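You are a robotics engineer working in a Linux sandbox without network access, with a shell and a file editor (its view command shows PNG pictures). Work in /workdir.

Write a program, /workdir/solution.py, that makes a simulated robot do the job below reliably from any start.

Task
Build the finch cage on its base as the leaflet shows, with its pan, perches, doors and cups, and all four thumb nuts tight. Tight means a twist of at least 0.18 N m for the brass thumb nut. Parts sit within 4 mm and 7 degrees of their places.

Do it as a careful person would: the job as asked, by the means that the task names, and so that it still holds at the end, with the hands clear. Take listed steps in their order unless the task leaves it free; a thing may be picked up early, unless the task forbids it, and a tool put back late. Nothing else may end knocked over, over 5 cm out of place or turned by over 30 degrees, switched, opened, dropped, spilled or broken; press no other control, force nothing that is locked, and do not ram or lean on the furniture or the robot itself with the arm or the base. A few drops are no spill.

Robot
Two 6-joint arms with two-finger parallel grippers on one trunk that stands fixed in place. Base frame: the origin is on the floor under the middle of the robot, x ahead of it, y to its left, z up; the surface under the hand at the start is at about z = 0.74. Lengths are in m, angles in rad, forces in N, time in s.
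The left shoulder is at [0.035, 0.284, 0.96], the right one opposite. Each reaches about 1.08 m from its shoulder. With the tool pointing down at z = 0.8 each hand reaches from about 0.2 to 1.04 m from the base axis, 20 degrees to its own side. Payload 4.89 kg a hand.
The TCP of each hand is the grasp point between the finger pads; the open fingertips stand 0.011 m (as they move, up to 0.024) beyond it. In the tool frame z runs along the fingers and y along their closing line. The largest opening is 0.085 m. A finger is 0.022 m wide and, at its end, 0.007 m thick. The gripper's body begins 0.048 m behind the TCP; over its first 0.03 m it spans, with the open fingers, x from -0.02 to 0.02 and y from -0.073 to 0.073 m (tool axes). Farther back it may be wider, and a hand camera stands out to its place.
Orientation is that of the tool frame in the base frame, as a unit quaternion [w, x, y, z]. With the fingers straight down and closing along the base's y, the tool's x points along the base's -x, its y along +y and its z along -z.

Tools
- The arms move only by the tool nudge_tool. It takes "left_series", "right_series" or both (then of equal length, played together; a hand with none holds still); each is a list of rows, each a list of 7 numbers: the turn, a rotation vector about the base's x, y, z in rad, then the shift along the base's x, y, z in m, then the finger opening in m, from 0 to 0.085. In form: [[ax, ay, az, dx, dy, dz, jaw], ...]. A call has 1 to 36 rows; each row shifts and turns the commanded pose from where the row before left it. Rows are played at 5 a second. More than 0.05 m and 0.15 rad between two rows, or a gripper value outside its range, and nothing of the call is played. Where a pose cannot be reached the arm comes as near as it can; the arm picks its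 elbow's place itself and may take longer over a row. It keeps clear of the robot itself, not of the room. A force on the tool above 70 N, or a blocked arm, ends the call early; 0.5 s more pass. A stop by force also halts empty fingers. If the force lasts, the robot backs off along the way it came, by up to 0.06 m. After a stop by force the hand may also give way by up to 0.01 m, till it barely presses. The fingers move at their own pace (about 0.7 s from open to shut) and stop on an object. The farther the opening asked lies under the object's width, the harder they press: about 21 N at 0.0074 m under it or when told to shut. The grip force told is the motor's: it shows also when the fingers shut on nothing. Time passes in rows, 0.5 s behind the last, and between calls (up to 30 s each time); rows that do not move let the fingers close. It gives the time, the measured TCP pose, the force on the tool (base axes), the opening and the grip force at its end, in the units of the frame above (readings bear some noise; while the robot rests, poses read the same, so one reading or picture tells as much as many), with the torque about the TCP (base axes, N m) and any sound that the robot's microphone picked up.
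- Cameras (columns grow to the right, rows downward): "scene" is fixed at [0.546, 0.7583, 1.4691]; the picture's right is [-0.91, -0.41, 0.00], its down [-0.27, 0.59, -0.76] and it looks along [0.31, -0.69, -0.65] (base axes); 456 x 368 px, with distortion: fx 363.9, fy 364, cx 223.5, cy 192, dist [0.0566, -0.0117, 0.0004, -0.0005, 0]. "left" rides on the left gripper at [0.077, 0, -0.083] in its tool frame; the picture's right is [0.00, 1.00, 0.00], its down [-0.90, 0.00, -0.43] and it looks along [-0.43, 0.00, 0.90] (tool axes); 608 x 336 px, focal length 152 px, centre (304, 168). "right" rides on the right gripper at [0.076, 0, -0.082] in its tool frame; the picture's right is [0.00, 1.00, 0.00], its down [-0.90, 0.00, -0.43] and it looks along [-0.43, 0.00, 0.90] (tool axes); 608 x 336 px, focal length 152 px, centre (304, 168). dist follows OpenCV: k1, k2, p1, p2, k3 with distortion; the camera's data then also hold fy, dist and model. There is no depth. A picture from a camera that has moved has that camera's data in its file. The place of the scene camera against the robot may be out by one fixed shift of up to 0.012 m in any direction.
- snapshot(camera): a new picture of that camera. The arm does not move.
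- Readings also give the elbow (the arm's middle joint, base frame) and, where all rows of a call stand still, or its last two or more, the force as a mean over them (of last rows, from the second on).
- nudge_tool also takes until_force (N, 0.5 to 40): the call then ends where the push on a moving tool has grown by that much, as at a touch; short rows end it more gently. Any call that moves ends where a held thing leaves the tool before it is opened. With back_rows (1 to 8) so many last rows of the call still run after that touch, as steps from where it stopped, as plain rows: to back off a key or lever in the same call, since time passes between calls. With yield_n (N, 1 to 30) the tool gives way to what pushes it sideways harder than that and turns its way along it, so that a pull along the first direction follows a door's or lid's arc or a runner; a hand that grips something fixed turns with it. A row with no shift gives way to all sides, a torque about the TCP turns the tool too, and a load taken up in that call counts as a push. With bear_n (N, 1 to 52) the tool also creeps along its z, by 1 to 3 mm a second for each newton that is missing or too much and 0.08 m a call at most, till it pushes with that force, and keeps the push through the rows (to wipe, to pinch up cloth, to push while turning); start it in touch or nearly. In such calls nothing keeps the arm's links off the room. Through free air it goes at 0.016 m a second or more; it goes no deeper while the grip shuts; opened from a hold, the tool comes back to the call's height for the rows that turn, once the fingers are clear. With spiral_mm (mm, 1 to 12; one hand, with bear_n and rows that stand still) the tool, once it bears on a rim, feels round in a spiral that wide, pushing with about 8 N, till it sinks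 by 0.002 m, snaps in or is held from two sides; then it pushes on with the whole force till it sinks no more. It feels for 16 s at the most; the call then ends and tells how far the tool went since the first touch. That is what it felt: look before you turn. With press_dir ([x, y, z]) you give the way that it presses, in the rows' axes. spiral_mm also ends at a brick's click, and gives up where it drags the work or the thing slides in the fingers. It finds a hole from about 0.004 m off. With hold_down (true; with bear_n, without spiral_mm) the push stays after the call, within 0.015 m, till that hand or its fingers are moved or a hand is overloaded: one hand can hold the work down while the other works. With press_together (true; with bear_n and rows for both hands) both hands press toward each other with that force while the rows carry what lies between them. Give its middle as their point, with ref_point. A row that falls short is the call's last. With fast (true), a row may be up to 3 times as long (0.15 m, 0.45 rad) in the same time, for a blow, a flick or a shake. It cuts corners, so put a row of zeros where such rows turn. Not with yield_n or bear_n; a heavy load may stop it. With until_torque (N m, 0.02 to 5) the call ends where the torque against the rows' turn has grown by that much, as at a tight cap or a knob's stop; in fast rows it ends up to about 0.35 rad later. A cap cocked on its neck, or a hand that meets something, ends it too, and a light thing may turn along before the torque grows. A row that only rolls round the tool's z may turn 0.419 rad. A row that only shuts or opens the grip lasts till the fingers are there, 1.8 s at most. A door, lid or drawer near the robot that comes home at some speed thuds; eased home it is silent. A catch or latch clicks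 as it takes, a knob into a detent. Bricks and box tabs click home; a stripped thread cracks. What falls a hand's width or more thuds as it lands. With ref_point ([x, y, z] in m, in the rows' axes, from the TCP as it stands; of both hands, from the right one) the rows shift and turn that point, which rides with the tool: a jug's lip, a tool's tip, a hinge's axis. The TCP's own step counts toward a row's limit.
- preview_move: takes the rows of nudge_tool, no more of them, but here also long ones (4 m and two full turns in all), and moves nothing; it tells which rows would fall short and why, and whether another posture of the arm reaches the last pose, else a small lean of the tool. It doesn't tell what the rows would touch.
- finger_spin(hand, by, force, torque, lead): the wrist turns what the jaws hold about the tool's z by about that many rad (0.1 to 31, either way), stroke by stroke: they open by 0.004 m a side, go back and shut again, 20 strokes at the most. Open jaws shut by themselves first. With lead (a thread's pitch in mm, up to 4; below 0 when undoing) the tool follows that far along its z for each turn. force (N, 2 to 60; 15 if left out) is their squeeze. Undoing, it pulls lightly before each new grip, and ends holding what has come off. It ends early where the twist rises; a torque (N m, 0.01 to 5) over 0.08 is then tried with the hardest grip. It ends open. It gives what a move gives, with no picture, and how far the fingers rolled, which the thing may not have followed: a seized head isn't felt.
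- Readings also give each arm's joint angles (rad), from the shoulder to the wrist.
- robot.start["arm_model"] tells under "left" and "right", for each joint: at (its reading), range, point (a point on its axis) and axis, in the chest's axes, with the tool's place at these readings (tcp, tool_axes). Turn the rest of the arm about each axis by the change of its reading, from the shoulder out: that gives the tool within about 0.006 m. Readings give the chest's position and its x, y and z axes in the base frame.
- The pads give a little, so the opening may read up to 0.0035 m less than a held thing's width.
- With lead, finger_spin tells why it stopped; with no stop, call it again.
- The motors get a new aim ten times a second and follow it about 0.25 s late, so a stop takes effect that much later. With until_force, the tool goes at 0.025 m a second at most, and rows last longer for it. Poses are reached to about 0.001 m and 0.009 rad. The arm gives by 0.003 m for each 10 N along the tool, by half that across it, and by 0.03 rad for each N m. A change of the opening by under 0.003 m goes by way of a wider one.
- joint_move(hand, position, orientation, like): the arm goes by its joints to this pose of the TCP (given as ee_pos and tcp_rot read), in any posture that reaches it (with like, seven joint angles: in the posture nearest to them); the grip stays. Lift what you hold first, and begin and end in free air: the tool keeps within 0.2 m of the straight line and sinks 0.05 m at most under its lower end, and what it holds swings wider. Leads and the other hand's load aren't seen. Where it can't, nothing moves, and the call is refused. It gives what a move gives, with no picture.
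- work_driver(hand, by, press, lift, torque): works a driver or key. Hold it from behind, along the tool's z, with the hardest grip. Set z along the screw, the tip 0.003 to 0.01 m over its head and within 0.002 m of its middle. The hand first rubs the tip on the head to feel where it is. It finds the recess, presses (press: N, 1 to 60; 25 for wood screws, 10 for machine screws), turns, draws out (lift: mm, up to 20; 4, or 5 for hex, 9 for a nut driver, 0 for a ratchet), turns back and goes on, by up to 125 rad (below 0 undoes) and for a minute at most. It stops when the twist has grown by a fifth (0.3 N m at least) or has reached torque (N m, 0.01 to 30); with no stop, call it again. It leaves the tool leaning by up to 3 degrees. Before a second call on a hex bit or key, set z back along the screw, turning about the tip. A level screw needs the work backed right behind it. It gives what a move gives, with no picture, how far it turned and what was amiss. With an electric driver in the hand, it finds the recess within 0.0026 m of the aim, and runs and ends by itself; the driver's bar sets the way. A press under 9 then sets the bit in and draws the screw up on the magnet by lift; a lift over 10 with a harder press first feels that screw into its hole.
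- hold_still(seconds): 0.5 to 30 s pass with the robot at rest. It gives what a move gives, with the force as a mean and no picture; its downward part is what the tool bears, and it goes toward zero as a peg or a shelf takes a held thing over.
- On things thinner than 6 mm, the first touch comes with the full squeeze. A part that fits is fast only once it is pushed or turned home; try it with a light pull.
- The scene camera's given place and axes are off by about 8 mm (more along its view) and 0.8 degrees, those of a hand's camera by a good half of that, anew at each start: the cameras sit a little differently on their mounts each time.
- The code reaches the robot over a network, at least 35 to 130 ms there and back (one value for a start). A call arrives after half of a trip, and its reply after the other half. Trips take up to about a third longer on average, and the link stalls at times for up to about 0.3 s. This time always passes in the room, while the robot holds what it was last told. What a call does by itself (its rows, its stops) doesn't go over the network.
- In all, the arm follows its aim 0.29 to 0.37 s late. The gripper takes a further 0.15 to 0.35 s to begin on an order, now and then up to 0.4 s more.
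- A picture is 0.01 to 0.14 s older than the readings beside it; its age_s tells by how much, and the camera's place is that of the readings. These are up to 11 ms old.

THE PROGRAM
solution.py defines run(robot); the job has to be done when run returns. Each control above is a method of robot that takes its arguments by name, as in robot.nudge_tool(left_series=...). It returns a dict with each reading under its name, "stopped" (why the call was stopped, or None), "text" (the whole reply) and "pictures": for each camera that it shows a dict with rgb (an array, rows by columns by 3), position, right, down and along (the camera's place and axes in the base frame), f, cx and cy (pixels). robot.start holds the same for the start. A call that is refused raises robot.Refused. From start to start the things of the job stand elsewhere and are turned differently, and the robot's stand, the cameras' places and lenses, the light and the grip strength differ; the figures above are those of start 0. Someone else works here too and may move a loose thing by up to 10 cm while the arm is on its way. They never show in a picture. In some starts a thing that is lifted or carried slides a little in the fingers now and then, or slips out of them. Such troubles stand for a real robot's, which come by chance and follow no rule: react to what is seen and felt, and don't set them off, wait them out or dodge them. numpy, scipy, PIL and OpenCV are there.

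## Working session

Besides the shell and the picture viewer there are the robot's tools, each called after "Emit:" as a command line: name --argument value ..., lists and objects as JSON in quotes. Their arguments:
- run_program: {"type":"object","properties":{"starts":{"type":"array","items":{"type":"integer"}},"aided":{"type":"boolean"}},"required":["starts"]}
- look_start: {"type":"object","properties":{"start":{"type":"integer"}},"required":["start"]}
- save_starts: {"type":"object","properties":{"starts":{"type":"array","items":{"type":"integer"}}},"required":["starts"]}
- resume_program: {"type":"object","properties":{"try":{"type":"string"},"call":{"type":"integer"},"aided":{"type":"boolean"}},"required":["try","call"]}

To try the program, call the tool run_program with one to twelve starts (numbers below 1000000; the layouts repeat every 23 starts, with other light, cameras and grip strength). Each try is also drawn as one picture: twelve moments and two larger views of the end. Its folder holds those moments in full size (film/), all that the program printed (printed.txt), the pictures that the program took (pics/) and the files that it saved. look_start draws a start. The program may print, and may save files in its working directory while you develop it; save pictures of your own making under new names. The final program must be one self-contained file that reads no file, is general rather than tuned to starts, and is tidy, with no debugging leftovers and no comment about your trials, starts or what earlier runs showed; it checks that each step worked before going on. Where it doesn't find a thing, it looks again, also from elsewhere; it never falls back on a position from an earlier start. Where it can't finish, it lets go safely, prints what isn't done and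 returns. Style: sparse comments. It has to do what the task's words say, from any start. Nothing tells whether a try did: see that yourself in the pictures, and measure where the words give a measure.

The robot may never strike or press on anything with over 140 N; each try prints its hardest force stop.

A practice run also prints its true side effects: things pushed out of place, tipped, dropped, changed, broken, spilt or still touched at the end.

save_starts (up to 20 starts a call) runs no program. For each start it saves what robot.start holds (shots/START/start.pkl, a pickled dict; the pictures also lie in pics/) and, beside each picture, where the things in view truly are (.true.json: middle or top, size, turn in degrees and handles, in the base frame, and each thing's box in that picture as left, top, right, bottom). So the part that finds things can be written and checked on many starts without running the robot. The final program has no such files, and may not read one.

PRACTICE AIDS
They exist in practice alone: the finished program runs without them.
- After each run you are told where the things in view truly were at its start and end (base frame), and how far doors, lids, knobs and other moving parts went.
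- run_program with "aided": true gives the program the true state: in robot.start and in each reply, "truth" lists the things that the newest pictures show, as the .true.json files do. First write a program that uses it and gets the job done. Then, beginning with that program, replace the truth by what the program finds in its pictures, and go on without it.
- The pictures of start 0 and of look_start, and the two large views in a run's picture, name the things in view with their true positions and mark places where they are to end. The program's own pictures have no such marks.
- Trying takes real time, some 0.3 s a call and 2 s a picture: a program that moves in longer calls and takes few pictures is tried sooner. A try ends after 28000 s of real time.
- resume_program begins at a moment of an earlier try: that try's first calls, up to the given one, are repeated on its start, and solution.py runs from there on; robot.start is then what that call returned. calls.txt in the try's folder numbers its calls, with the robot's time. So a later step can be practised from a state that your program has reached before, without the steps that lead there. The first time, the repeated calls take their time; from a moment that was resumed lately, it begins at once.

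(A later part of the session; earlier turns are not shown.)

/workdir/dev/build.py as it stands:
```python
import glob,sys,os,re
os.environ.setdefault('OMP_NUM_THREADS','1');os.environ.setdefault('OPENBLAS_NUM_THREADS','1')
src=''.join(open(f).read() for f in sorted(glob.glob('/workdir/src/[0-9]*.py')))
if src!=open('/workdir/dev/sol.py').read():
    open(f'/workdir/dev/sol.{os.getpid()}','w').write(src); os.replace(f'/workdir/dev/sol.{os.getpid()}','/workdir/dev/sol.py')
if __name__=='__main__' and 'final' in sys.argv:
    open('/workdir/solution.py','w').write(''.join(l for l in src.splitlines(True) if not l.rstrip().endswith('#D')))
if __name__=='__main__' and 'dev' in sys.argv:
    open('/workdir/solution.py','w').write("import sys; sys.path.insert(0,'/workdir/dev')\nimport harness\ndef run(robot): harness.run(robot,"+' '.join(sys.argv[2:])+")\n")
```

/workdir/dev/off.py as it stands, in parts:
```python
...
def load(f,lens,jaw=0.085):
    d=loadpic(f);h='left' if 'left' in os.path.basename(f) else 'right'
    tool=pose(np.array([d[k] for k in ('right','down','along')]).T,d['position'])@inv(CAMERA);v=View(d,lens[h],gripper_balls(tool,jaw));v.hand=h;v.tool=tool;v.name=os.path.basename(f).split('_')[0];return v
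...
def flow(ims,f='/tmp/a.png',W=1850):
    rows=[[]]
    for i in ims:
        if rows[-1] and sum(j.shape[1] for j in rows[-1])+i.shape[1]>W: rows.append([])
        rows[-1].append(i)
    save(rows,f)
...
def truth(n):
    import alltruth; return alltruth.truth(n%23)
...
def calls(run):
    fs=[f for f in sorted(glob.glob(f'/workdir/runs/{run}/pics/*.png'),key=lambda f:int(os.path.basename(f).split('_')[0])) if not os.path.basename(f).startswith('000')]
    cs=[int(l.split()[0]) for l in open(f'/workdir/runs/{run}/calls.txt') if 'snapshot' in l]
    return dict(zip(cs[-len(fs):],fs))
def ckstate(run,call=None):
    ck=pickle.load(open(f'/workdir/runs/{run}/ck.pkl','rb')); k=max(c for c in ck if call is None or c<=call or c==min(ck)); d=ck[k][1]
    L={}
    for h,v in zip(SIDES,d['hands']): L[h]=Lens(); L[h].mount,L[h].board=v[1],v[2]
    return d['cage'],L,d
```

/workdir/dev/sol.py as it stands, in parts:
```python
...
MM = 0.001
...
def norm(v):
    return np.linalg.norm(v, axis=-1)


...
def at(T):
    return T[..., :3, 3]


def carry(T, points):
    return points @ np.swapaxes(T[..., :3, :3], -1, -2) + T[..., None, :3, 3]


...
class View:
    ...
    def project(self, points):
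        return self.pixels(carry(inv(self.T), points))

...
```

```bash
cd /workdir; cat dev/off.py; cat src/50_rig.py
```

```text
# offline helpers
import build,json,glob,os,sys,time,pickle
from sol import *
cv2.setNumThreads(1)
np.set_printoptions(precision=2,suppress=True,linewidth=200)
def loadpic(f):
    d=json.load(open(f[:-4]+'.json'));d['rgb']=cv2.imread(f)[...,::-1].copy();return d
def load(f,lens,jaw=0.085):
    d=loadpic(f);h='left' if 'left' in os.path.basename(f) else 'right'
    tool=pose(np.array([d[k] for k in ('right','down','along')]).T,d['position'])@inv(CAMERA);v=View(d,lens[h],gripper_balls(tool,jaw));v.hand=h;v.tool=tool;v.name=os.path.basename(f).split('_')[0];return v
def views(run,ids=None,mount=None,lens=None,jaw=0.085):
    if lens is None:
        lens={h:Lens() for h in SIDES}
        for h in SIDES:
            if mount: lens[h].mount=mount[h]
    fs=[f for f in sorted(glob.glob(f'/workdir/runs/{run}/pics/*.png'),key=lambda f:(int(os.path.basename(f).split('_')[0]),f)) if 'scene' not in f and (ids is None or int(os.path.basename(f).split('_')[0]) in ids)]
    return [load(f,lens,jaw) for f in fs]
def draw(v,items,s=3,placed=(),crop=None,gain=1,pad=15):
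    im=cv2.resize(v.rgb[...,::-1],None,fx=s,fy=s,interpolation=cv2.INTER_CUBIC);U=[]
    if gain!=1: im=(255*(im/255.)**(1/gain)).astype(np.uint8)
    for k,(sh,T) in enumerate(items):
        m=shown(v,sh,T,placed)
        if not len(m):continue
        uv=trace(v,m,inv(v.T)@T)[0];U.append(uv)
        for u in uv: cv2.circle(im,tuple(((u+.5)*s*4-2).round().astype(int).tolist()),4,[(0,255,0),(255,0,255),(255,255,0)][k%3],-1,cv2.LINE_AA,2)
    if crop=='auto':
        if not U: return im[:10,:10]
        U=np.vstack(U);crop=[*np.maximum(U.min(0)-pad,0),*(U.max(0)+pad)]
    if crop is not None: x0,y0,x1,y1=[int(c*s) for c in crop];im=im[y0:y1,x0:x1]
    im=im[::-1,::-1].copy();cv2.putText(im,str(getattr(v,'name','')),(3,14),0,0.5,(0,255,255),1);return im
def save(rows,f='/tmp/a.png'):
    def pad(i,h,w): return cv2.copyMakeBorder(i,0,h-i.shape[0],0,w-i.shape[1],0)
    rows=[np.hstack([pad(i,max(j.shape[0] for j in r),i.shape[1]+4) for i in r]) for r in rows]
    cv2.imwrite(f,np.vstack([pad(r,r.shape[0]+4,max(j.shape[1] for j in rows)) for r in rows]))
def flow(ims,f='/tmp/a.png',W=1850):
    rows=[[]]
    for i in ims:
        if rows[-1] and sum(j.shape[1] for j in rows[-1])+i.shape[1]>W: rows.append([])
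        rows[-1].append(i)
    save(rows,f)
def rect(v,T,r1,r2,s=5,g=10,gain=1,ax=(X,Y)):
    a,b=np.meshgrid(np.arange(r1[0],r1[1],1/s),np.arange(r2[1],r2[0],-1/s))
    uv=v.project(carry(T,(a[...,None]*ax[0]+b[...,None]*ax[1])*MM)).astype(np.float32);im=cv2.remap(v.rgb[...,::-1],uv[...,0],uv[...,1],cv2.INTER_CUBIC)
    im=(255*(im/255.)**(1/gain)).astype(np.uint8)
    for x in range(int(np.ceil(r1[0]/g))*g,r1[1],g):
        U=int((x-r1[0])*s)
        if x%(2*g)==0 or s*g>45:cv2.putText(im,str(x),(U-10,12),0,0.4,(0,255,0),1)
        for y in range(int(np.ceil(r2[0]/g))*g,r2[1],g):
            V=int((r2[1]-y)*s);cv2.drawMarker(im,(U,V),(0,255,0),cv2.MARKER_CROSS,4);cv2.putText(im,str(y),(0,V+4),0,0.4,(0,255,0),1)
    return im
def trueC(n):
    c=[x for x in truth(n) if 'pan' in x['name']][0]['centre']; return np.array([c[0]+.165,c[1],.752])
def truth(n):
    import alltruth; return alltruth.truth(n%23)
def prep(run,n=None):
    V=views(run,ids=range(66 if int(run[:3])>=15 else 999))[:n+2*(int(run[:3])>=15)]; f=f'/tmp/cal_{run}.pkl'
    if os.path.exists(f):
        C,M=pickle.load(open(f,'rb'))
        for v in V: v.lens.mount=M[v.hand]
    else:
        C,s=find_base(V[2:6] if int(run[:3])>=15 else V[:4],np.random.default_rng(0)); C=calibrate(V,C,.6,(5,3,2)); C=calibrate(V,C,.3,(2,1.5))
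        pickle.dump((C,{v.hand:v.lens.mount for v in V}),open(f,'wb'))
    learn_board_colour(V,C); return V,C
def calls(run):
    fs=[f for f in sorted(glob.glob(f'/workdir/runs/{run}/pics/*.png'),key=lambda f:int(os.path.basename(f).split('_')[0])) if not os.path.basename(f).startswith('000')]
    cs=[int(l.split()[0]) for l in open(f'/workdir/runs/{run}/calls.txt') if 'snapshot' in l]
    return dict(zip(cs[-len(fs):],fs))
def ckstate(run,call=None):
    ck=pickle.load(open(f'/workdir/runs/{run}/ck.pkl','rb')); k=max(c for c in ck if call is None or c<=call or c==min(ck)); d=ck[k][1]
    L={}
    for h,v in zip(SIDES,d['hands']): L[h]=Lens(); L[h].mount,L[h].board=v[1],v[2]
    return d['cage'],L,d


# ---------------------------------------------------------------- moving

OPEN = 0.085
ROW_STEP, ROW_SWING = 0.046, 0.14
MARGIN = 0.018
REST = shift((0.62, 0.38, 1.06)) @ leaning(15)
TRUNK = np.array([[0, 0, 0.9, 0.18, 0.22, 0.9, 0]])


class Trouble(Exception):
    pass


class Hand:
    def __init__(self, name):
        self.name, self.side = name, SIDES[name]
        self.rest = mirrored(REST, self.side)
        self.jaw, self.lens = OPEN, Lens()
        self.other = None
        self.held = self.hold = None  # the part and the grip with which it was taken
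        self.grip = self.anchor = None  # its pose in the tool frame: as last seen, and as taken or since it last slid

    def read(self, reply):
        w, x, y, z = reply[self.name + "_tcp_rot"]
        self.T = pose(Rotation.from_quat([x, y, z, w]).as_matrix(), reply[self.name + "_ee_pos"])
        self.width = float(np.clip(reply[self.name + "_width"], 0, OPEN))
        self.force = np.array(reply[self.name + "_force"], float)
        self.torque = np.array(reply[self.name + "_ft_torque"], float)

    def body(self, T, jaws):
        return np.concatenate([gripper_balls(T, jaws), arm_balls(self.side, T)], -2)

    def balls(self, T, jaw=None):
        """The arm, the gripper and its load at these poses."""
        body = self.body(T, self.width if jaw is None else jaw)
        return np.concatenate([body, moved_balls(T @ self.grip, self.held.kind.balls)], -2) if self.held else body

    def strain(self, T, reserve=1):
        """How near the arm is to its limits at these poses; infinite beyond them."""
        q, spare, joints = solve_arm(self.side, T)
        to_limit = np.minimum(q - JOINT_LOW, JOINT_HIGH - q).min(-1)
        forearm = ARM_MIX[:7] @ joints
        tool = carry(T, np.array([[0, 0, 0], [0, 0, -0.09], [0.06, 0, -0.09], [0, 0, -0.18]]))
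        folded = norm(forearm[..., None, :] - tool[..., None, :, :]).min((-1, -2)) < 0.11 + 0.01 * reserve
        cost = 0.004 / np.maximum(spare, 0.004) + 0.04 / (np.maximum(to_limit, 0) + 0.04)
        return np.where((spare > 0.001 + 0.006 * reserve) & (to_limit > 0.025 * reserve) & ~folded, cost, np.inf)

    def effort(self, stages, world, reserve=1):
        """The cost of passing through stages of (poses, openings); infinite where the hand does not fit."""
        cost, room = self.strain(stages[0][0], reserve), np.full(stages[0][0].shape[:-2], 0.03)
        for poses, _ in stages[1:]:
            live = np.isfinite(cost)
            cost[live] = np.maximum(cost[live], self.strain(poses[live], reserve))
        for poses, jaws in stages:
            live = np.isfinite(cost) & (room > 0)
            if live.any():
                balls = self.body(poses[live], np.broadcast_to(jaws, live.shape)[live])
                room[live] = np.minimum(room[live], spare_room(world.gaps(balls), reserve))
        return np.where(room > 0, cost + 0.004 / np.maximum(room, 0.001), np.inf)


def paced(path):
    """Picks rows from a finely divided path, starting and ending gently."""
    dist, angle = apart(path[:-1], path[1:])
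    progress = np.r_[0, np.cumsum(np.maximum(dist / ROW_STEP, angle / ROW_SWING))]
    n = int(np.ceil(progress[-1] + 1))
    speed = np.minimum(1, 0.5 + np.minimum(np.arange(n), np.arange(n)[::-1]))
    rows = []
    for i in np.interp(np.cumsum(speed) / speed.sum() * progress[-1], progress, np.arange(len(path))):
        k = min(int(i), len(path) - 2)
        A, B = path[k], path[k + 1]
        rows.append(pose((turn((i - k) * rotvec(B @ inv(A))) @ A)[:3, :3], at(A) + (i - k) * (at(B) - at(A))))
    return np.array(rows)


def route(hand, goal, jaw, world, random, margin=MARGIN):
    """Rows that take the hand to the goal through free air, or None."""
    ends = np.array([hand.T, goal])

    def leg(A, B):
        a, b = solve_arm(hand.side, np.array([A, B]))[0]
        count = 3 + int(abs(a - b) @ (0.9, 0.9, 0.6, 0.4, 0.4, 0.15) / 0.025)
        return np.array([A, *tool_pose(hand.side, np.linspace(a, b, count)[1:-1]), B])

    near_ends = hand.balls(ends, jaw)
    at_ends = world.gaps(near_ends, margin)

    def clear(poses):
        balls = hand.balls(poses, jaw)
        moved = norm(balls[:, None, :, :3] - near_ends[:, :, :3])
        least = np.minimum(0.7 * at_ends, at_ends - 0.001).min(1)[:, None]
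        needed = np.minimum((least + 0.16 * moved).min(1), margin)
        return np.isfinite(hand.strain(poses, 0)) & (world.gaps(balls, margin) >= needed).all(1)

    direct = leg(*ends)
    if clear(direct[1:]).all():
        return paced(direct)
    anchors = direct[[0, len(direct) // 2, -1]]
    stops = [shift(up * Z) @ backed(anchors, back) for up, back in grid((0, 0.04, 0.1, 0.18), (0, 0.04, 0.1))[1:]]
    strays = shift(random.uniform((-0.2, -0.12, 0), (0.03, 0.12, 0.22), (12, 1, 3))) @ anchors
    stops = np.concatenate([*stops, *strays, [hand.rest, shift(0.1 * Z) @ hand.rest]])
    stops = np.concatenate([ends, stops[clear(stops)]])
    joints = solve_arm(hand.side, stops)[0]
    cost = cdist(at(stops), at(stops)) + 0.15 * cdist(joints, joints) + 0.03
    legs = {}
    for _ in range(400):
        after = dijkstra(cost, indices=1, return_predecessors=True)[1]
        if after[0] < 0:
            break
        chain = [0]
        while chain[-1] != 1:
            chain.append(after[chain[-1]])
        for a, b in itertools.pairwise(chain):
            if (a, b) not in legs:
                legs[a, b] = leg(stops[a], stops[b])
                if not clear(legs[a, b][1:]).all():
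                    cost[a, b] = cost[b, a] = np.inf
                    break
        else:
            return np.concatenate([paced(legs[pair]) for pair in itertools.pairwise(chain)])
    return route(hand, goal, jaw, world, random, MARGIN / 2) if margin == MARGIN else None


def viewpoints(hand, points, eyes, world):
    """The worth and the tool pose of looks at these points that add to the looks from eyes, best first."""
    centre = (points.min(0) + points.max(0)) / 2
    heading, dip, far, roll = grid(range(-160, 161, 20), (15, 30, 45, 60, 80), (1, 1.25, 1.55, 2), (0, -60, 60)).T
    aim = leaning(90 - dip, heading) @ rot(Z, roll)
    sight, distance = aim[:, :3, 2], far * max(0.125, 1.6 * norm(points - centre).max())
    places = centre - sight * distance[:, None]
    tools = shift(places) @ aim @ rot(Y, 7) @ shift(-at(CAMERA))
    face = np.sqrt(((sight @ np.linalg.inv(np.cov(points.T) + 0.012**2 * np.eye(3))) * sight).sum(1))
    travel = abs(solve_arm(hand.side, tools)[0] - solve_arm(hand.side, hand.T)[0]).max(1)
    worth = face / face.max() * np.where(dip < 20, 0.7, 1) / far / (1 + 0.2 * travel + 0.3 * hand.strain(tools))
    for eye in eyes:
        worth *= np.clip(norm(np.cross(sight, unit(centre - eye))) / 0.85, 0.05, 1)
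    ways = []
    for batch in np.array_split(np.argsort(-worth), 32):
        if worth[batch[0]] > max([way[0] for way in ways], default=0):
            gaps = [world.gaps(hand.body(tools[batch], jaw)).min(1) for jaw in (0, hand.width)]
            for k in batch[np.minimum(*gaps) > MARGIN + 0.002]:
                ways.append((worth[k] * (1 - world.hide(places[k], points).mean()) ** 2, tools[k]))
    return sorted([way for way in ways if way[0] > 0], key=lambda way: -way[0])


class Rig:
    """The two arms and their cameras among the things that they have to keep clear of."""

    def __init__(self, robot):
        self.robot = robot
        self.hands = left, right = Hand("left"), Hand("right")
        left.other, right.other = right, left
        self.cage = None
        self.unseen = [(np.array([[1, 0, 0.7, 0.45, 0.9, 0.2, 0]]), np.eye(4))]  # where unfound things may stand
        self.parts = [Part(kind) for kind, count in KIT.items() for _ in range(count)]
        self.random = np.random.default_rng(0)
        for hand in self.hands:
            hand.read(robot.start)

    def placed(self, *without):
        skip = [*without, *(hand.held for hand in self.hands)]
        fixed = [] if self.cage is None else [(FIXTURE.boxes, self.cage), (LEAFLET.boxes, self.cage @ LEAFLET_POSE)]
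        return fixed + [(p.kind.shape.boxes, p.T) for p in self.parts if p.T is not None and p not in skip]

    def world(self, hand, *without, other_at=None):
        other = hand.other
        placed = [(TRUNK, np.eye(4)), *self.unseen, *self.placed(*without)]
        return Solids(placed, other.balls(other.T if other_at is None else other_at))

    def play(self, hand, path, jaws=None, **options):
        """Takes the hand through these poses, one a row. Tells whether it stopped early."""
        path = np.array([hand.T, *path])
        jaws = np.clip(np.broadcast_to(hand.jaw if jaws is None else jaws, len(path) - 1), 0, OPEN)
        series = np.c_[rotvec(path[1:] @ inv(path[:-1])), np.diff(at(path), axis=0), jaws].round(7)
        hand.jaw = float(jaws[-1])
        for rows in np.array_split(series, -(-len(series) // 36)):
            try:
                reply = self.robot.nudge_tool(**{hand.name + "_series": rows.tolist()}, **options)
            except self.robot.Refused as refusal:
                raise Trouble(f"a move was refused ({refusal})") from refusal
            for each in self.hands:
                each.read(reply)
            if reply["stopped"]:
                break
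        log_move(self, hand, path, reply, options)  #D
        for each in self.hands:
            if each.held and not feels_like(each.width, each.hold["width"]):
                part, each.held = each.held, None
                part.T, part.fell_from = None, part.kind.centre(each.T @ each.grip)
                raise Trouble(f"the {part.kind.name} slipped out of the fingers")
        return bool(reply["stopped"])

    def travel(self, hand, goal, jaw=None):
        """Moves through free air if there is a way, with the narrower of the two openings meanwhile."""
        jaw = hand.jaw if jaw is None else jaw
        rows = route(hand, goal, hand.width if hand.held else min(jaw, hand.jaw), self.world(hand), self.random)
        if rows is None:
            return False
        jaws = [min(jaw, hand.jaw)] * len(rows)
        if jaw < hand.jaw:
            rows, jaws = [hand.T, *rows], [jaw, *jaws]
        elif jaw > hand.jaw:
            rows, jaws = [*rows, rows[-1]], [*jaws, jaw]
        stopped = self.play(hand, rows, jaws)
        dist, angle = apart(hand.T, goal)
        if stopped or dist > 0.01 or angle > 0.06:
            raise Trouble(f"the {hand.name} hand was held up on its way")
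        return True

    def go(self, hand, goal, jaw=None):
        if not self.travel(hand, goal, jaw):
            if hand.other.held or not (self.travel(hand.other, hand.other.rest) and self.travel(hand, goal, jaw)):
                raise Trouble(f"the {hand.name} hand has no free way")

    def park(self, hand):
        if apart(hand.T, hand.rest)[0] > 0.012:
            self.go(hand, hand.rest)

    def slide(self, hand, goal, step=0.02, **options):
        """Moves in a line, as far as the arm reaches."""
        path = between(hand.T, goal, step, 0.08)
        return self.play(hand, path[:max(1, np.cumprod(np.isfinite(hand.strain(path, 0))).sum())], **options)

    def feel(self, hand, goal, force, step=0.003):
        """Moves in a line till something is touched. Tells whether it was."""
        return self.slide(hand, goal, step, until_force=force, yield_n=30)

    def set_jaw(self, hand, jaw):
        self.play(hand, [hand.T], jaw)

    def snap(self, hand):
        picture = self.robot.snapshot(camera=hand.name)["pictures"][hand.name]
        return View(picture, hand.lens, np.vstack([h.body(h.T, h.width) for h in self.hands]))

    def aim(self, hand, points, eyes=(), other_at=None):
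        """Sends the hand to look at the points. Tells whether it found a place to do so."""
        ways = viewpoints(hand, points, eyes, self.world(hand, other_at=other_at))
        return any(self.travel(hand, tool) for _, tool in ways[:6:2])

    def look(self, points, count):
        side = np.sign(carry(inv(self.cage), points)[:, 1].mean() + self.cage[1, 3] / 2 + 1e-6)
        views = []
        for hand in sorted(self.hands, key=lambda hand: hand.side != side):
            if len(views) < count:
                self.park(hand.other)
            while len(views) < count and self.aim(hand, points, [at(view.T) for view in views]):
                views.append(self.snap(hand))
        return views


def feels_like(opening, width):
    return opening > max(width - 0.005, 0.2 * width)
```

```bash
cd /workdir/dev; cat > /tmp/t1.py <<'E'
from off import *
run='018_start12'; c=calls(run)
ims=[]
for k in (371,372,377,378,406,407):
    if k in c:
        im=cv2.imread(c[k])[::-1,::-1]; im=im[40:300,150:460]; im=cv2.resize(im,None,fx=2,fy=2,interpolation=cv2.INTER_CUBIC); im=(255*(im/255.)**.7).astype(np.uint8); cv2.putText(im,f'{k} {c[k][-9:-4]}',(3,14),0,.5,(0,255,255)); ims.append(im)
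flow(ims,W=1900)
E
python3 - < /tmp/t1.py; for s in 16 19; do echo; awk '/== left door/{f=1} f' ../runs/018_start$s/log.txt | grep -E 'probe|left |TROUBLE|==|check|STOP' | cut -c1-130; done
```

```text
323 == left door 631s cpu72
328 pick door left 5.19 at[0.0 -10.9 30.0] z[0.0 1.0 0.0] skew0 open74 world z[0.0 -0.0 -1.0] x[-0.1 1.0 -0.0]
347 put left door right tool z [0.7 -0.0 -0.7] x [-0.7 0.0 -0.7]
354 probe 0 2.27 [-69,46,119]t0E[1,0,-3]
360 probe 1 16.16 [-68,45,106]t0E[1,0,-3]
362 left 3.14
368 check left door 0.50 [0.2 0.5 0.4] [-0.0 0.5 -0.1] [-70,45,63]t1E[-1,0,-7]
368 == right door 713s cpu79
373 pick door left 5.37 at[0.0 -13.1 32.0] z[0.0 1.0 -0.3] skew0 open74 world z[-0.1 -0.2 -1.0] x[-0.4 -0.9 0.3]
399 probe 0 16.05 [-69,-45,106]t0E[1,-1,1]
401 left 6.05
409 probe 1 3.37 [-70,-45,119]t0E[-2,0,-3]
415 probe 2 -4.18 [-71,-46,126]t1E[-1,-1,-4]
421 probe 3 -2.06 [-70,-45,124]t1E[2,0,5]
427 probe 4 -3.92 [-71,-47,126]t1E[3,0,8]
432   mv 813s r 2  [-116.3 -47.1 137.2] e [-12.0 -0.8 9.3] 3.45 F [0.3 -0.9 0.1] w14.1 STOP stopped in row 2 (right hand): the arm
433   mv 817s r 26 uf2.5 [-122.1 -47.6 133.9] e [-17.8 -1.3 27.0] 2.16 F [-0.2 0.0 0.2] w14.1 STOP stopped in row 12 (right hand):
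433 probe 5 -10.03 [-86,-47,131]t3E[4,-1,5]
437   mv 820s r 4 uf3 [-134.2 -47.4 136.4] e [-12.0 1.5 16.6] 7.32 F [-0.3 -0.1 0.1] w14.1 STOP stopped in row 3 (right hand): the
438   mv 822s r 2  [-142.7 -47.3 132.9] e [-20.5 1.6 13.0] 4.81 F [0.2 -0.4 -0.7] w14.1 STOP stopped in row 2 (right hand): the ar
439   mv 826s r 31 uf2.5 [-136.9 -49.1 117.5] e [-14.7 -0.2 18.7] 2.76 F [-4.1 -1.7 -2.2] w14.1 STOP stopped in row 16 (right hand
439 probe 6 -1.69 [-85,-49,122]t3E[18,0,9]
443   mv 829s r 4 uf3 [-136.6 -48.0 115.9] e [-14.3 -3.9 -4.6] 3.12 F [0.8 -0.5 0.5] w14.1 STOP stopped in row 3 (right hand): the
444   mv 830s r 1  [-147.5 -47.3 114.1] e [-25.2 -3.2 -6.5] 3.12 F [-0.1 0.5 0.2] w14.1 STOP stopped in row 1 (right hand): the ar
445 probe 7 5.21 [-90,-46,115]t3E[18,0,8]
449   mv 835s r 5 uf3 [-139.7 -45.9 120.8] e [-21.1 0.6 1.2] 2.69 F [-5.0 -2.1 -2.6] w14.1 STOP stopped in row 4 (right hand): the
450   mv 836s r 2  [-140.0 -45.3 119.6] e [-21.4 1.2 0.0] 2.69 F [0.8 0.3 -0.4] w14.1 STOP stopped in row 2 (right hand): the arm 
451   mv 837s r 24 uf2.5 [-139.8 -43.9 116.7] e [-21.2 2.6 18.1] 2.77 F [0.1 0.0 0.0] w14.1 STOP stopped in row 4 (right hand): th
451 probe 8 -1.13 [-88,-43,121]t3E[19,0,9]
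455   mv 840s r 5 uf3 [-139.3 -43.0 116.6] e [-22.1 1.9 -2.6] 2.96 F [0.3 0.7 -0.4] w14.1 STOP stopped in row 3 (right hand): the 
456   mv 842s r 2  [-149.4 -42.6 113.8] e [-32.2 2.3 -5.5] 3.11 F [0.4 0.0 -0.3] w14.1 STOP stopped in row 2 (right hand): the arm
457 probe 9 3.00 [-94,-42,117]t3E[18,1,9]
463 probe 10 -2.86 [-71,-45,126]t0E[4,0,9]
468   mv 854s r 3  [-115.6 -43.2 133.7] e [-13.0 0.2 12.8] 3.74 F [0.1 0.1 0.4] w14.1 STOP stopped in row 3 (right hand): the arm 
469   mv 858s r 28 uf2.5 [-121.9 -43.6 130.4] e [-19.3 -0.2 30.5] 2.66 F [-0.2 -1.1 -0.1] w14.1 STOP stopped in row 12 (right hand
469 probe 11 -13.46 [-87,-44,135]t3E[5,0,14]
473   mv 862s r 3 uf3 [-132.6 -44.8 135.5] e [-13.4 3.2 12.9] 7.27 F [0.0 -0.4 -0.5] w14.1 STOP stopped in row 3 (right hand): the
474   mv 864s r 2  [-140.4 -44.9 134.5] e [-21.2 3.1 11.9] 5.16 F [-0.5 0.3 0.3] w14.1 STOP stopped in row 2 (right hand): the arm
475   mv 868s r 31 uf2.5 [-144.8 -45.4 119.1] e [-25.6 2.6 17.4] 3.07 F [-0.3 -0.3 -0.7] w14.1 STOP stopped in row 16 (right hand)
475 probe 12 -0.45 [-94,-45,121]t4E[21,1,8]
479   mv 872s r 2  [-130.2 -43.7 130.1] e [-18.3 1.3 -3.1] 0.35 F [0.4 0.1 -0.6] w14.1 STOP stopped in row 2 (right hand): the arm
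479 TROUBLE the right door would not go in
479 == right door 872s cpu94

332 == left door 662s cpu72
337 pick door left 5.56 at[4.0 -13.9 30.0] z[-0.5 0.9 0.0] skew0 open74 world z[0.0 -0.5 -0.9] x[0.0 0.9 -0.5]
356 put left door right tool z [0.7 0.0 -0.7] x [-0.7 -0.0 -0.7]
363 probe 0 -3.54 [-70,45,127]t2E[7,0,-6]
369 probe 1 -4.90 [-78,45,129]t4E[-2,0,-8]
375 probe 2 -5.93 [-78,45,130]t4E[-3,0,-8]
381 probe 3 -7.92 [-78,46,131]t3E[-4,0,-7]
387 probe 4 -9.34 [-76,46,133]t3E[-4,0,-7]
393 probe 5 -9.48 [-75,46,133]t3E[-3,0,-7]
399 probe 6 -10.87 [-79,46,136]t9E[-7,0,-8]
405 probe 7 -14.70 [-79,47,139]t9E[-7,0,-7]
411 probe 8 -16.64 [-77,47,140]t8E[-7,0,-8]
417 probe 9 -16.10 [-76,48,140]t8E[-8,0,-8]
423 probe 10 -15.19 [-76,49,140]t7E[-7,1,-8]
429 probe 11 -20.28 [-87,49,145]t7E[-18,1,-3]
435 probe 12 -20.50 [-86,49,146]t5E[-20,1,-3]
439 TROUBLE the left door would not go in
439 == left door 773s cpu85
463 END 826s cpu88 mem295 missing ['left door', 'right door']
```

View /tmp/a.png

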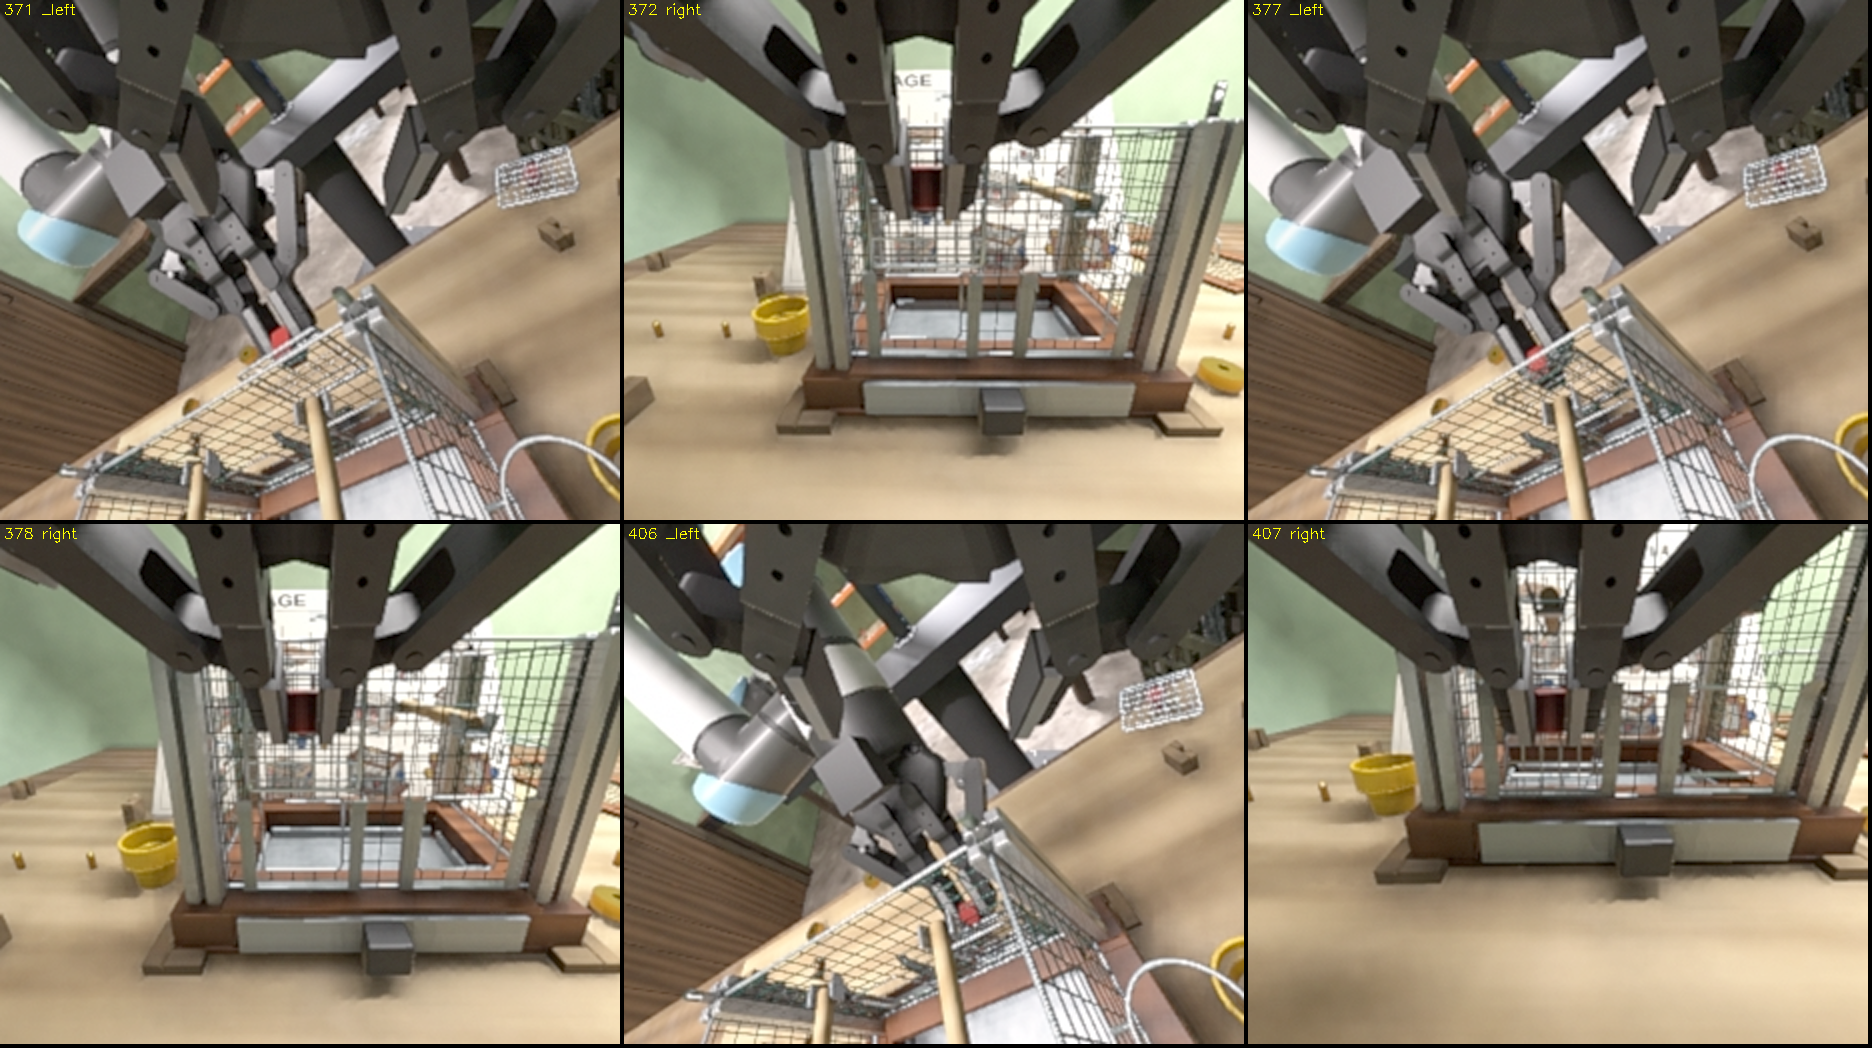

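```bash
cd /workdir; awk '$1>=397 && $1<=434' runs/018_start16/log.txt | grep -v ' base ' | cut -c1-260; grep -E '^(431|432) ' runs/018_start16/calls.txt | cut -c1-600; ls runs/018_start16 runs/018_start16/film
```

```text
397   mv 776s r 3 uf3 [-97.4 -45.7 149.9] e [0.5 -0.4 0.0] 0.21 F [0.2 -0.7 1.1] w14.1 
398   mv 777s r 1  [-98.1 -45.1 149.8] e [-0.2 0.2 -0.1] 0.43 F [0.9 -0.1 -0.8] w14.1 
399   mv 782s r 17 uf2.5 [-97.6 -45.0 129.8] e [0.3 0.3 0.9] 0.16 F [-0.5 0.7 -0.5] w14.1 
399 probe 0 16.05 [-69,-45,106]t0E[1,-1,1]
400   mv 784s r 9 uf4 [-97.5 -44.9 94.2] e [0.4 0.4 8.3] 0.34 F [0.5 -0.2 0.7] w14.1 F!
401   mv 785s r 2 uf8 [-98.0 -44.9 93.9] e [-0.1 0.4 8.0] 0.77 F [0.4 -0.3 1.8] w14.1 F!
401 left 6.05
403 inhand 2 0.48 [-2.3 0.0 1.9 0.1 0.8 0.4] SLID 0.55 [-2.3 0.0 1.9 0.1 0.8 0.4] [-67,-45,70]t0E[3,0,0]
404   mv 788s r 6  [-97.9 -45.0 151.0] e [0.1 -0.1 0.1] 0.00 F [0.0 0.1 0.0] w14.1 
406 inhand 2 0.52 [3.4 -0.0 -2.7 0.3 11.1 -0.2] SLID 0.72 [3.4 -0.0 -2.7 0.3 11.1 -0.2] [-74,-45,123]t11E[-4,-1,-2]
407   mv 790s r 3 uf3 [-98.9 -44.7 149.2] e [-1.2 0.9 0.2] 5.91 F [-0.4 -1.2 -0.4] w14.1 F!
408   mv 791s r 2  [-100.1 -45.4 148.0] e [-2.4 0.2 -1.0] 0.73 F [-4.5 0.7 -0.9] w14.1 
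409   mv 793s r 16 uf2.5 [-98.6 -45.9 141.6] e [-0.9 -0.3 13.6] 0.15 F [-0.5 0.3 -0.1] w14.1 F!
409 probe 1 3.37 [-70,-45,119]t0E[-2,0,-3]
410   mv 794s r 1  [-98.6 -45.9 149.8] e [0.0 0.0 -0.2] 0.15 F [0.2 -0.1 0.3] w14.1 
412 inhand 2 0.49 [-0.5 -0.1 1.6 0.2 9.5 0.1] SLID 0.71 [-0.5 -0.1 1.6 0.2 9.5 0.1] [-71,-46,124]t10E[-3,0,-4]
413   mv 796s r 3 uf3 [-99.5 -46.0 149.2] e [1.4 0.4 2.0] 8.38 F [0.2 -0.1 0.6] w14.1 F!
414   mv 797s r 2  [-102.3 -46.7 147.3] e [-1.4 -0.3 0.1] 0.61 F [-4.9 -0.2 -1.2] w14.1 
415   mv 798s r 17 uf2.5 [-101.8 -46.4 147.4] e [-0.9 0.0 21.2] 0.45 F [-0.9 0.5 0.6] w14.1 F!
415 probe 2 -4.18 [-71,-46,126]t1E[-1,-1,-4]
416   mv 799s r 1  [-101.9 -46.5 150.2] e [-0.1 -0.1 -0.2] 0.00 F [-0.1 0.6 0.4] w14.1 
418 inhand 2 0.51 [-10.7 -0.1 0.1 0.2 9.4 -0.2] SLID 0.65 [-10.7 -0.1 0.1 0.2 9.4 -0.2] [-69,-46,136]t10E[1,0,4]
419   mv 801s r 4 uf3 [-103.0 -46.2 146.4] e [0.3 -0.5 11.8] 8.37 F [-0.8 -0.1 -0.3] w14.1 F!
420   mv 802s r 2  [-105.3 -46.0 136.7] e [-2.0 -0.3 2.1] 0.48 F [-5.5 -0.8 1.9] w14.1 
421   mv 804s r 18 uf2.5 [-104.9 -46.1 132.7] e [-1.6 -0.4 19.1] 0.33 F [-1.6 0.0 0.5] w14.1 F!
421 probe 3 -2.06 [-70,-45,124]t1E[2,0,5]
422   mv 804s r 1  [-104.9 -46.1 135.9] e [0.0 0.0 0.2] 0.16 F [-0.1 0.3 -0.1] w14.1 
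424 inhand 2 0.49 [-4.3 -0.0 -0.1 0.1 9.3 0.1] SLID 0.65 [-4.3 -0.0 -0.1 0.1 9.3 0.1] [-70,-45,128]t10E[2,0,7]
425   mv 806s r 2 uf3 [-105.1 -46.1 134.5] e [-0.5 1.8 5.9] 8.21 F [0.8 -0.3 -0.5] w14.1 F!
426   mv 807s r 2  [-106.9 -47.6 129.6] e [-2.3 0.3 1.0] 0.42 F [-4.9 0.2 2.0] w14.1 
427   mv 809s r 18 uf2.5 [-106.4 -47.7 128.5] e [-1.9 0.2 20.9] 0.16 F [-0.9 -0.4 1.5] w14.1 F!
427 probe 4 -3.92 [-71,-47,126]t1E[3,0,8]
428   mv 810s r 1  [-106.4 -47.7 131.2] e [0.0 0.0 -0.3] 0.23 F [-0.1 0.8 0.3] w14.1 
430 inhand 2 0.49 [0.7 -0.0 0.5 -0.1 9.0 -0.4] SLID 0.64 [0.7 -0.0 0.5 -0.1 9.0 -0.4] [-71,-47,124]t10E[3,-1,5]
431   mv 811s r 2 uf3 [-106.7 -47.3 131.4] e [-2.4 -1.1 3.5] 8.04 F [0.4 0.0 0.0] w14.1 F!
432   mv 813s r 2  [-116.3 -47.1 137.2] e [-12.0 -0.8 9.3] 3.45 F [0.3 -0.9 0.1] w14.1 STOP stopped in row 2 (right hand): the arm was blocked (forearm on something outside); the commanded pose is now the measured one NOTE the right forearm leant on something,
433   mv 817s r 26 uf2.5 [-122.1 -47.6 133.9] e [-17.8 -1.3 27.0] 2.16 F [-0.2 0.0 0.2] w14.1 STOP stopped in row 12 (right hand): the arm was blocked (forearm on something outside); the commanded pose is now the measured one NOTE the right forearm leant on so
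433 probe 5 -10.03 [-86,-47,131]t3E[4,-1,5]
434   mv 818s r 1  [-122.2 -47.4 137.7] e [-0.1 0.2 0.8] 0.16 F [-0.3 -0.2 -0.5] w14.1  NOTE stops so far: 2
431 811.2 s nudge_tool
432 813.2 s nudge_tool
runs/018_start16:
calls.txt
ck.pkl
film
film.png
log.txt
meas.pkl
pics
printed.txt
solution.py
truth.txt

runs/018_start16/film:
00_0s.png
01_27s.png
02_64s.png
03_120s.png
04_161s.png
05_232s.png
06_293s.png
07_403s.png
08_498s.png
09_620s.png
10_852s.png
11_925s.png
```

```bash
cd /workdir/dev; cat > /tmp/t1.py <<'E'
from off import *
ims=[]
for run,ks in (('018_start12',(234,235,358,359,361,366,367,440,441)),):
  c=calls(run); C,L,d=ckstate(run,ks[0])
  M={}
  f=open(f'/workdir/runs/{run}/meas.pkl','rb')
  while 1:
    try: m=pickle.load(f); M[m['call']]=m
    except EOFError: break
  for k in ks:
    m=M[min(x for x in M if x>=k)]; hs=m['state']['hands'][m['hand']=='right']; T=m['T']@hs[4]
    v=load(c[k],L); p=carry(T,np.array([[0,10,44] if k>300 else [30,5,55]])*MM); u=v.project(p)[0]; r=int(152*(.03 if k>300 else .06)/norm(p[0]-at(v.T)))
    im=cv2.getRectSubPix(v.rgb[...,::-1].copy(),(2*r,2*r),tuple(map(float,u)))[::-1,::-1]; im=cv2.resize(im,(370,370),interpolation=cv2.INTER_CUBIC); im=(255*(im/255.)**.7).astype(np.uint8); cv2.putText(im,f'{k} {c[k][-9:-4]}',(3,14),0,.5,(0,255,255)); ims.append(im)
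flow(ims,W=1900)
E
python3 - < /tmp/t1.py
```

```text
(no output)
```

View /tmp/a.png

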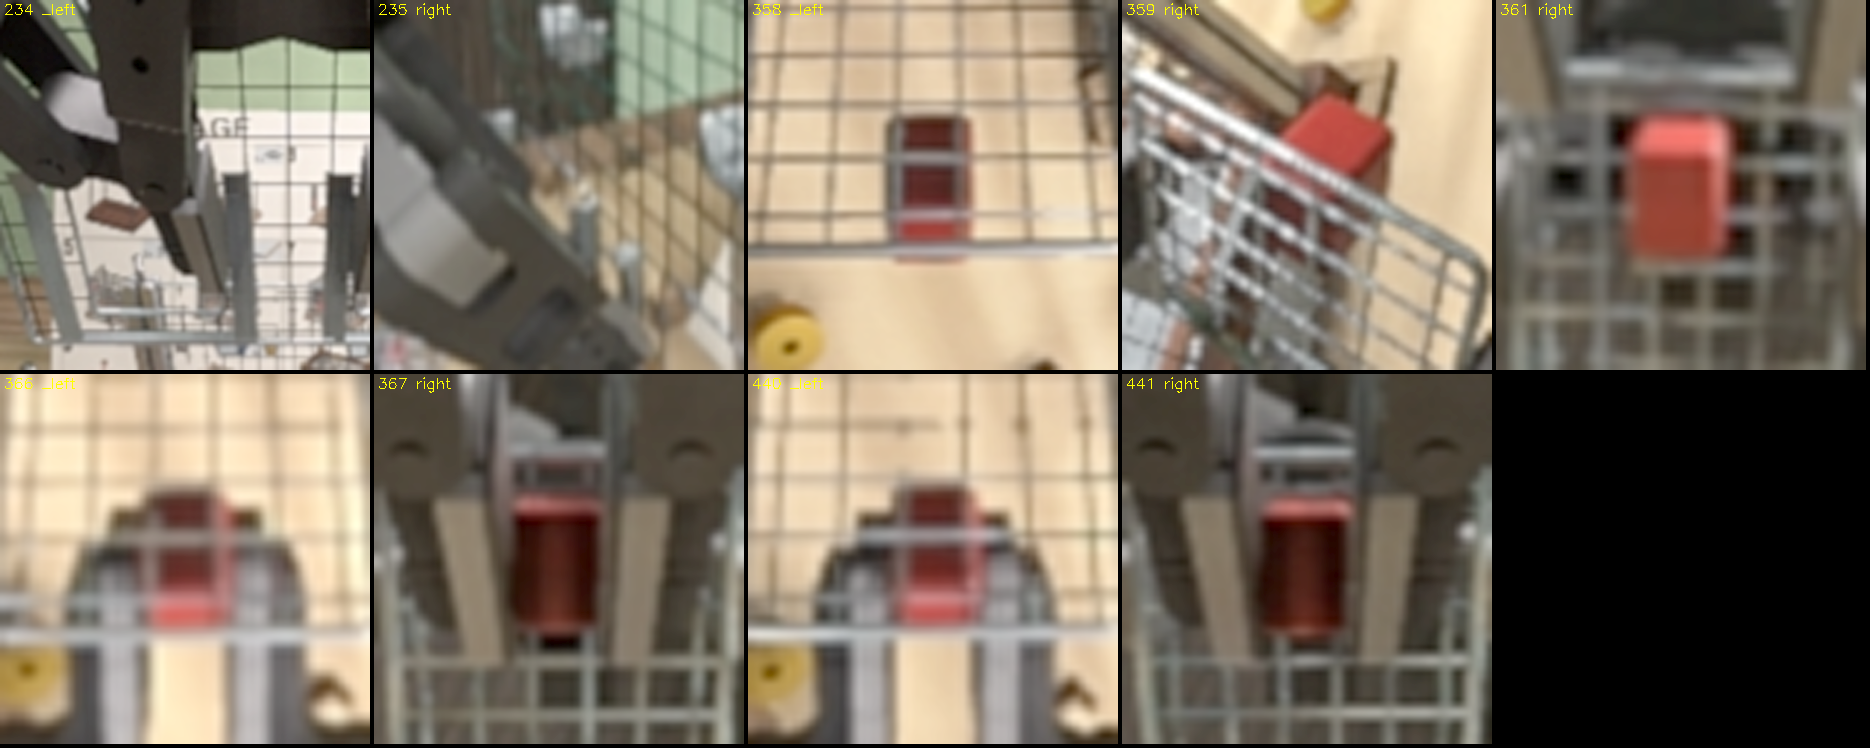

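```bash
cd /workdir/dev; cat > tr.py <<'E'
# python3 tr.py RUN word[,word] from to  -> truth relative to the cage, on change only
import sys,numpy as np,alltruth
run,words,a,b=sys.argv[1],sys.argv[2].split(','),int(sys.argv[3]),int(sys.argv[4])
c=[x for x in alltruth.truth(int(run.split('start')[1])%23) if 'pan' in x['name']][0]['centre']; C=np.array([c[0]+.165,c[1],.752])
seen=set()
for l in open(f'/workdir/runs/{run}/truth.txt'):
    k,r=l.split(' ',1)
    if a<=int(k)<=b:
        o=[f"{w}{((np.array(c)-C)*1e3).round(1).tolist()}{y}{'' if t is None else 't%s'%t}".replace(' ','').replace('.0,',',').replace('.0]',']') for n,c,y,t in eval(r) for w in words if w in n.split() and c]
        n=[x for x in o if x not in seen]; seen|=set(o)
        if n: print(k,*n)
E
python3 tr.py 018_start12 front,door 230 460;  python3 tr.py 018_start12 post 90 460 | grep ',10[12]'; echo; python3 tr.py 018_start16 front,door 345 405
```

```text
230 front[93,332,109]-90.0t3 door[-81,269,11]164.0t90
232 front[-66,-1,272]-90.0t1
233 front[-66,0,272]-90.0t1
235 door[-219,259,11]-121.0t90
236 front[-62,-1,245]-90.0t1
237 front[-63,0,245]-90.0t1
238 front[-63,0,229]-90.0t1
239 front[-63,0,103]-90.0t0
240 front[-64,-1,103]-90.0t0
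308 front[-63,-2,103]-90.0t0
309 front[-64,-1,103]-90.0t1
353 door[-81,268,11]164.0t90
354 door[-81,268,51]164.0t90
356 door[-187,-11,126]-21.0t41
363 door[-188,-11,126]-21.0t41
369 door[-91,41,132]-89.0t0
370 door[-91,41,131]-89.0t0
373 door[-79,44,126]-90.0t1
374 door[-79,42,126]-90.0t1
375 front[-64,-2,103]-90.0t0 door[-79,43,120]-90.0t0
376 door[-79,42,128]-90.0t0
379 door[-79,43,130]-90.0t1
380 door[-79,42,131]-90.0t1
381 door[-79,42,120]-90.0t1
385 door[-81,43,128]-90.0t4
386 door[-82,43,125]-90.0t3
387 door[-82,43,129]-90.0t3
390 door[-81,43,127]-90.0t3
391 door[-80,43,121]-90.0t3
392 door[-80,43,129]-90.0t3
395 door[-81,41,128]-90.0t3
396 door[-81,41,127]-91.0t3
397 front[-65,-2,103]-90.0t0 door[-80,42,121]-90.0t3
398 door[-80,42,128]-90.0t3
401 door[-80,43,128]-90.0t3
402 door[-79,44,127]-90.0t3
403 front[-64,-2,103]-90.0t1 door[-79,44,106]-90.0t3
404 door[-80,43,70]-90.0t3
405 door[-80,43,70]-90.0t2
408 front[-65,-1,103]-90.0t0 door[-80,43,121]-90.0t2
411 front[-66,-1,103]-90.0t0 door[-83,43,121]-90.0t1
412 door[-112,41,122]-90.0t22
413 door[-111,42,100]-90.0t22
414 door[-111,43,58]-90.0t22
415 door[-116,53,24]-89.0t25
416 door[-118,53,8]-90.0t60
427 door[-219,260,11]-121.0t90
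428 door[-219,259,50]-121.0t90
430 door[-187,-10,127]-21.0t40
431 door[-187,-9,127]-21.0t40
443 door[-94,-47,133]-90.0t1
444 door[-95,-47,133]-90.0t1
447 door[-81,-47,125]-90.0t0
448 door[-81,-47,105]-90.0t0
449 door[-81,-47,70]-90.0t1
453 door[-82,-47,70]-90.0t2
93 post[65,100,102]-180.0t0
146 post[65,99,102]-180.0t0 post[65,-100,104]0.0t1
147 post[66,-100,102]0.0t0
169 post[-64,100,102]-90.0t0
192 post[-65,-100,102]-90.0t1
193 post[-65,-100,102]-90.0t0
194 post[-65,-99,102]-90.0t0
239 post[-65,100,102]-93.0t0 post[-65,-100,102]-89.0t0
240 post[-66,-100,102]-89.0t0
261 post[66,99,102]-180.0t0
284 post[66,-101,102]0.0t0 post[-66,-100,102]-90.0t0
308 post[-66,-101,102]-90.0t0
403 post[-66,-101,102]-89.0t0
404 post[-65,100,102]-94.0t0 post[-65,-101,102]-89.0t0
411 post[-65,101,102]-97.0t0 post[-66,-100,102]-86.0t0
412 post[65,-100,102]0.0t0 post[-66,101,102]-97.0t0 post[-66,-101,102]-83.0t0

345 front[-63,0,103]-90.0t0 door[-56,304,8]-22.0t60 door[-187,-9,124]12.0t41
348 door[-90,45,130]-89.0t0
349 door[-91,45,130]-90.0t0
352 door[-80,45,128]-89.0t3
353 door[-80,45,128]-88.0t3
354 door[-80,45,122]-89.0t3
358 front[-63,0,103]-90.0t1 door[-79,45,129]-89.0t3
359 front[-62,0,103]-90.0t0 door[-78,45,128]-89.0t3
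360 door[-78,44,108]-88.0t4
361 front[-63,0,103]-89.0t0 door[-79,44,69]-89.0t3
362 front[-63,0,103]-89.0t1
365 door[-79,44,70]-89.0t3
377 door[-55,304,8]-22.0t60
378 door[-56,302,49]-22.0t60
380 door[-183,-7,125]21.0t16
384 door[-183,-8,125]21.0t16
393 door[-90,-45,128]-88.0t1
397 door[-78,-46,125]-89.0t0
398 door[-79,-46,125]-89.0t1
399 door[-79,-45,105]-89.0t0 door[-79,45,70]-90.0t3
400 front[-64,0,103]-90.0t0 door[-78,-45,70]-89.0t0 door[-79,45,69]-90.0t3
401 door[-79,-45,70]-89.0t1
404 door[-79,-45,127]-89.0t1
```

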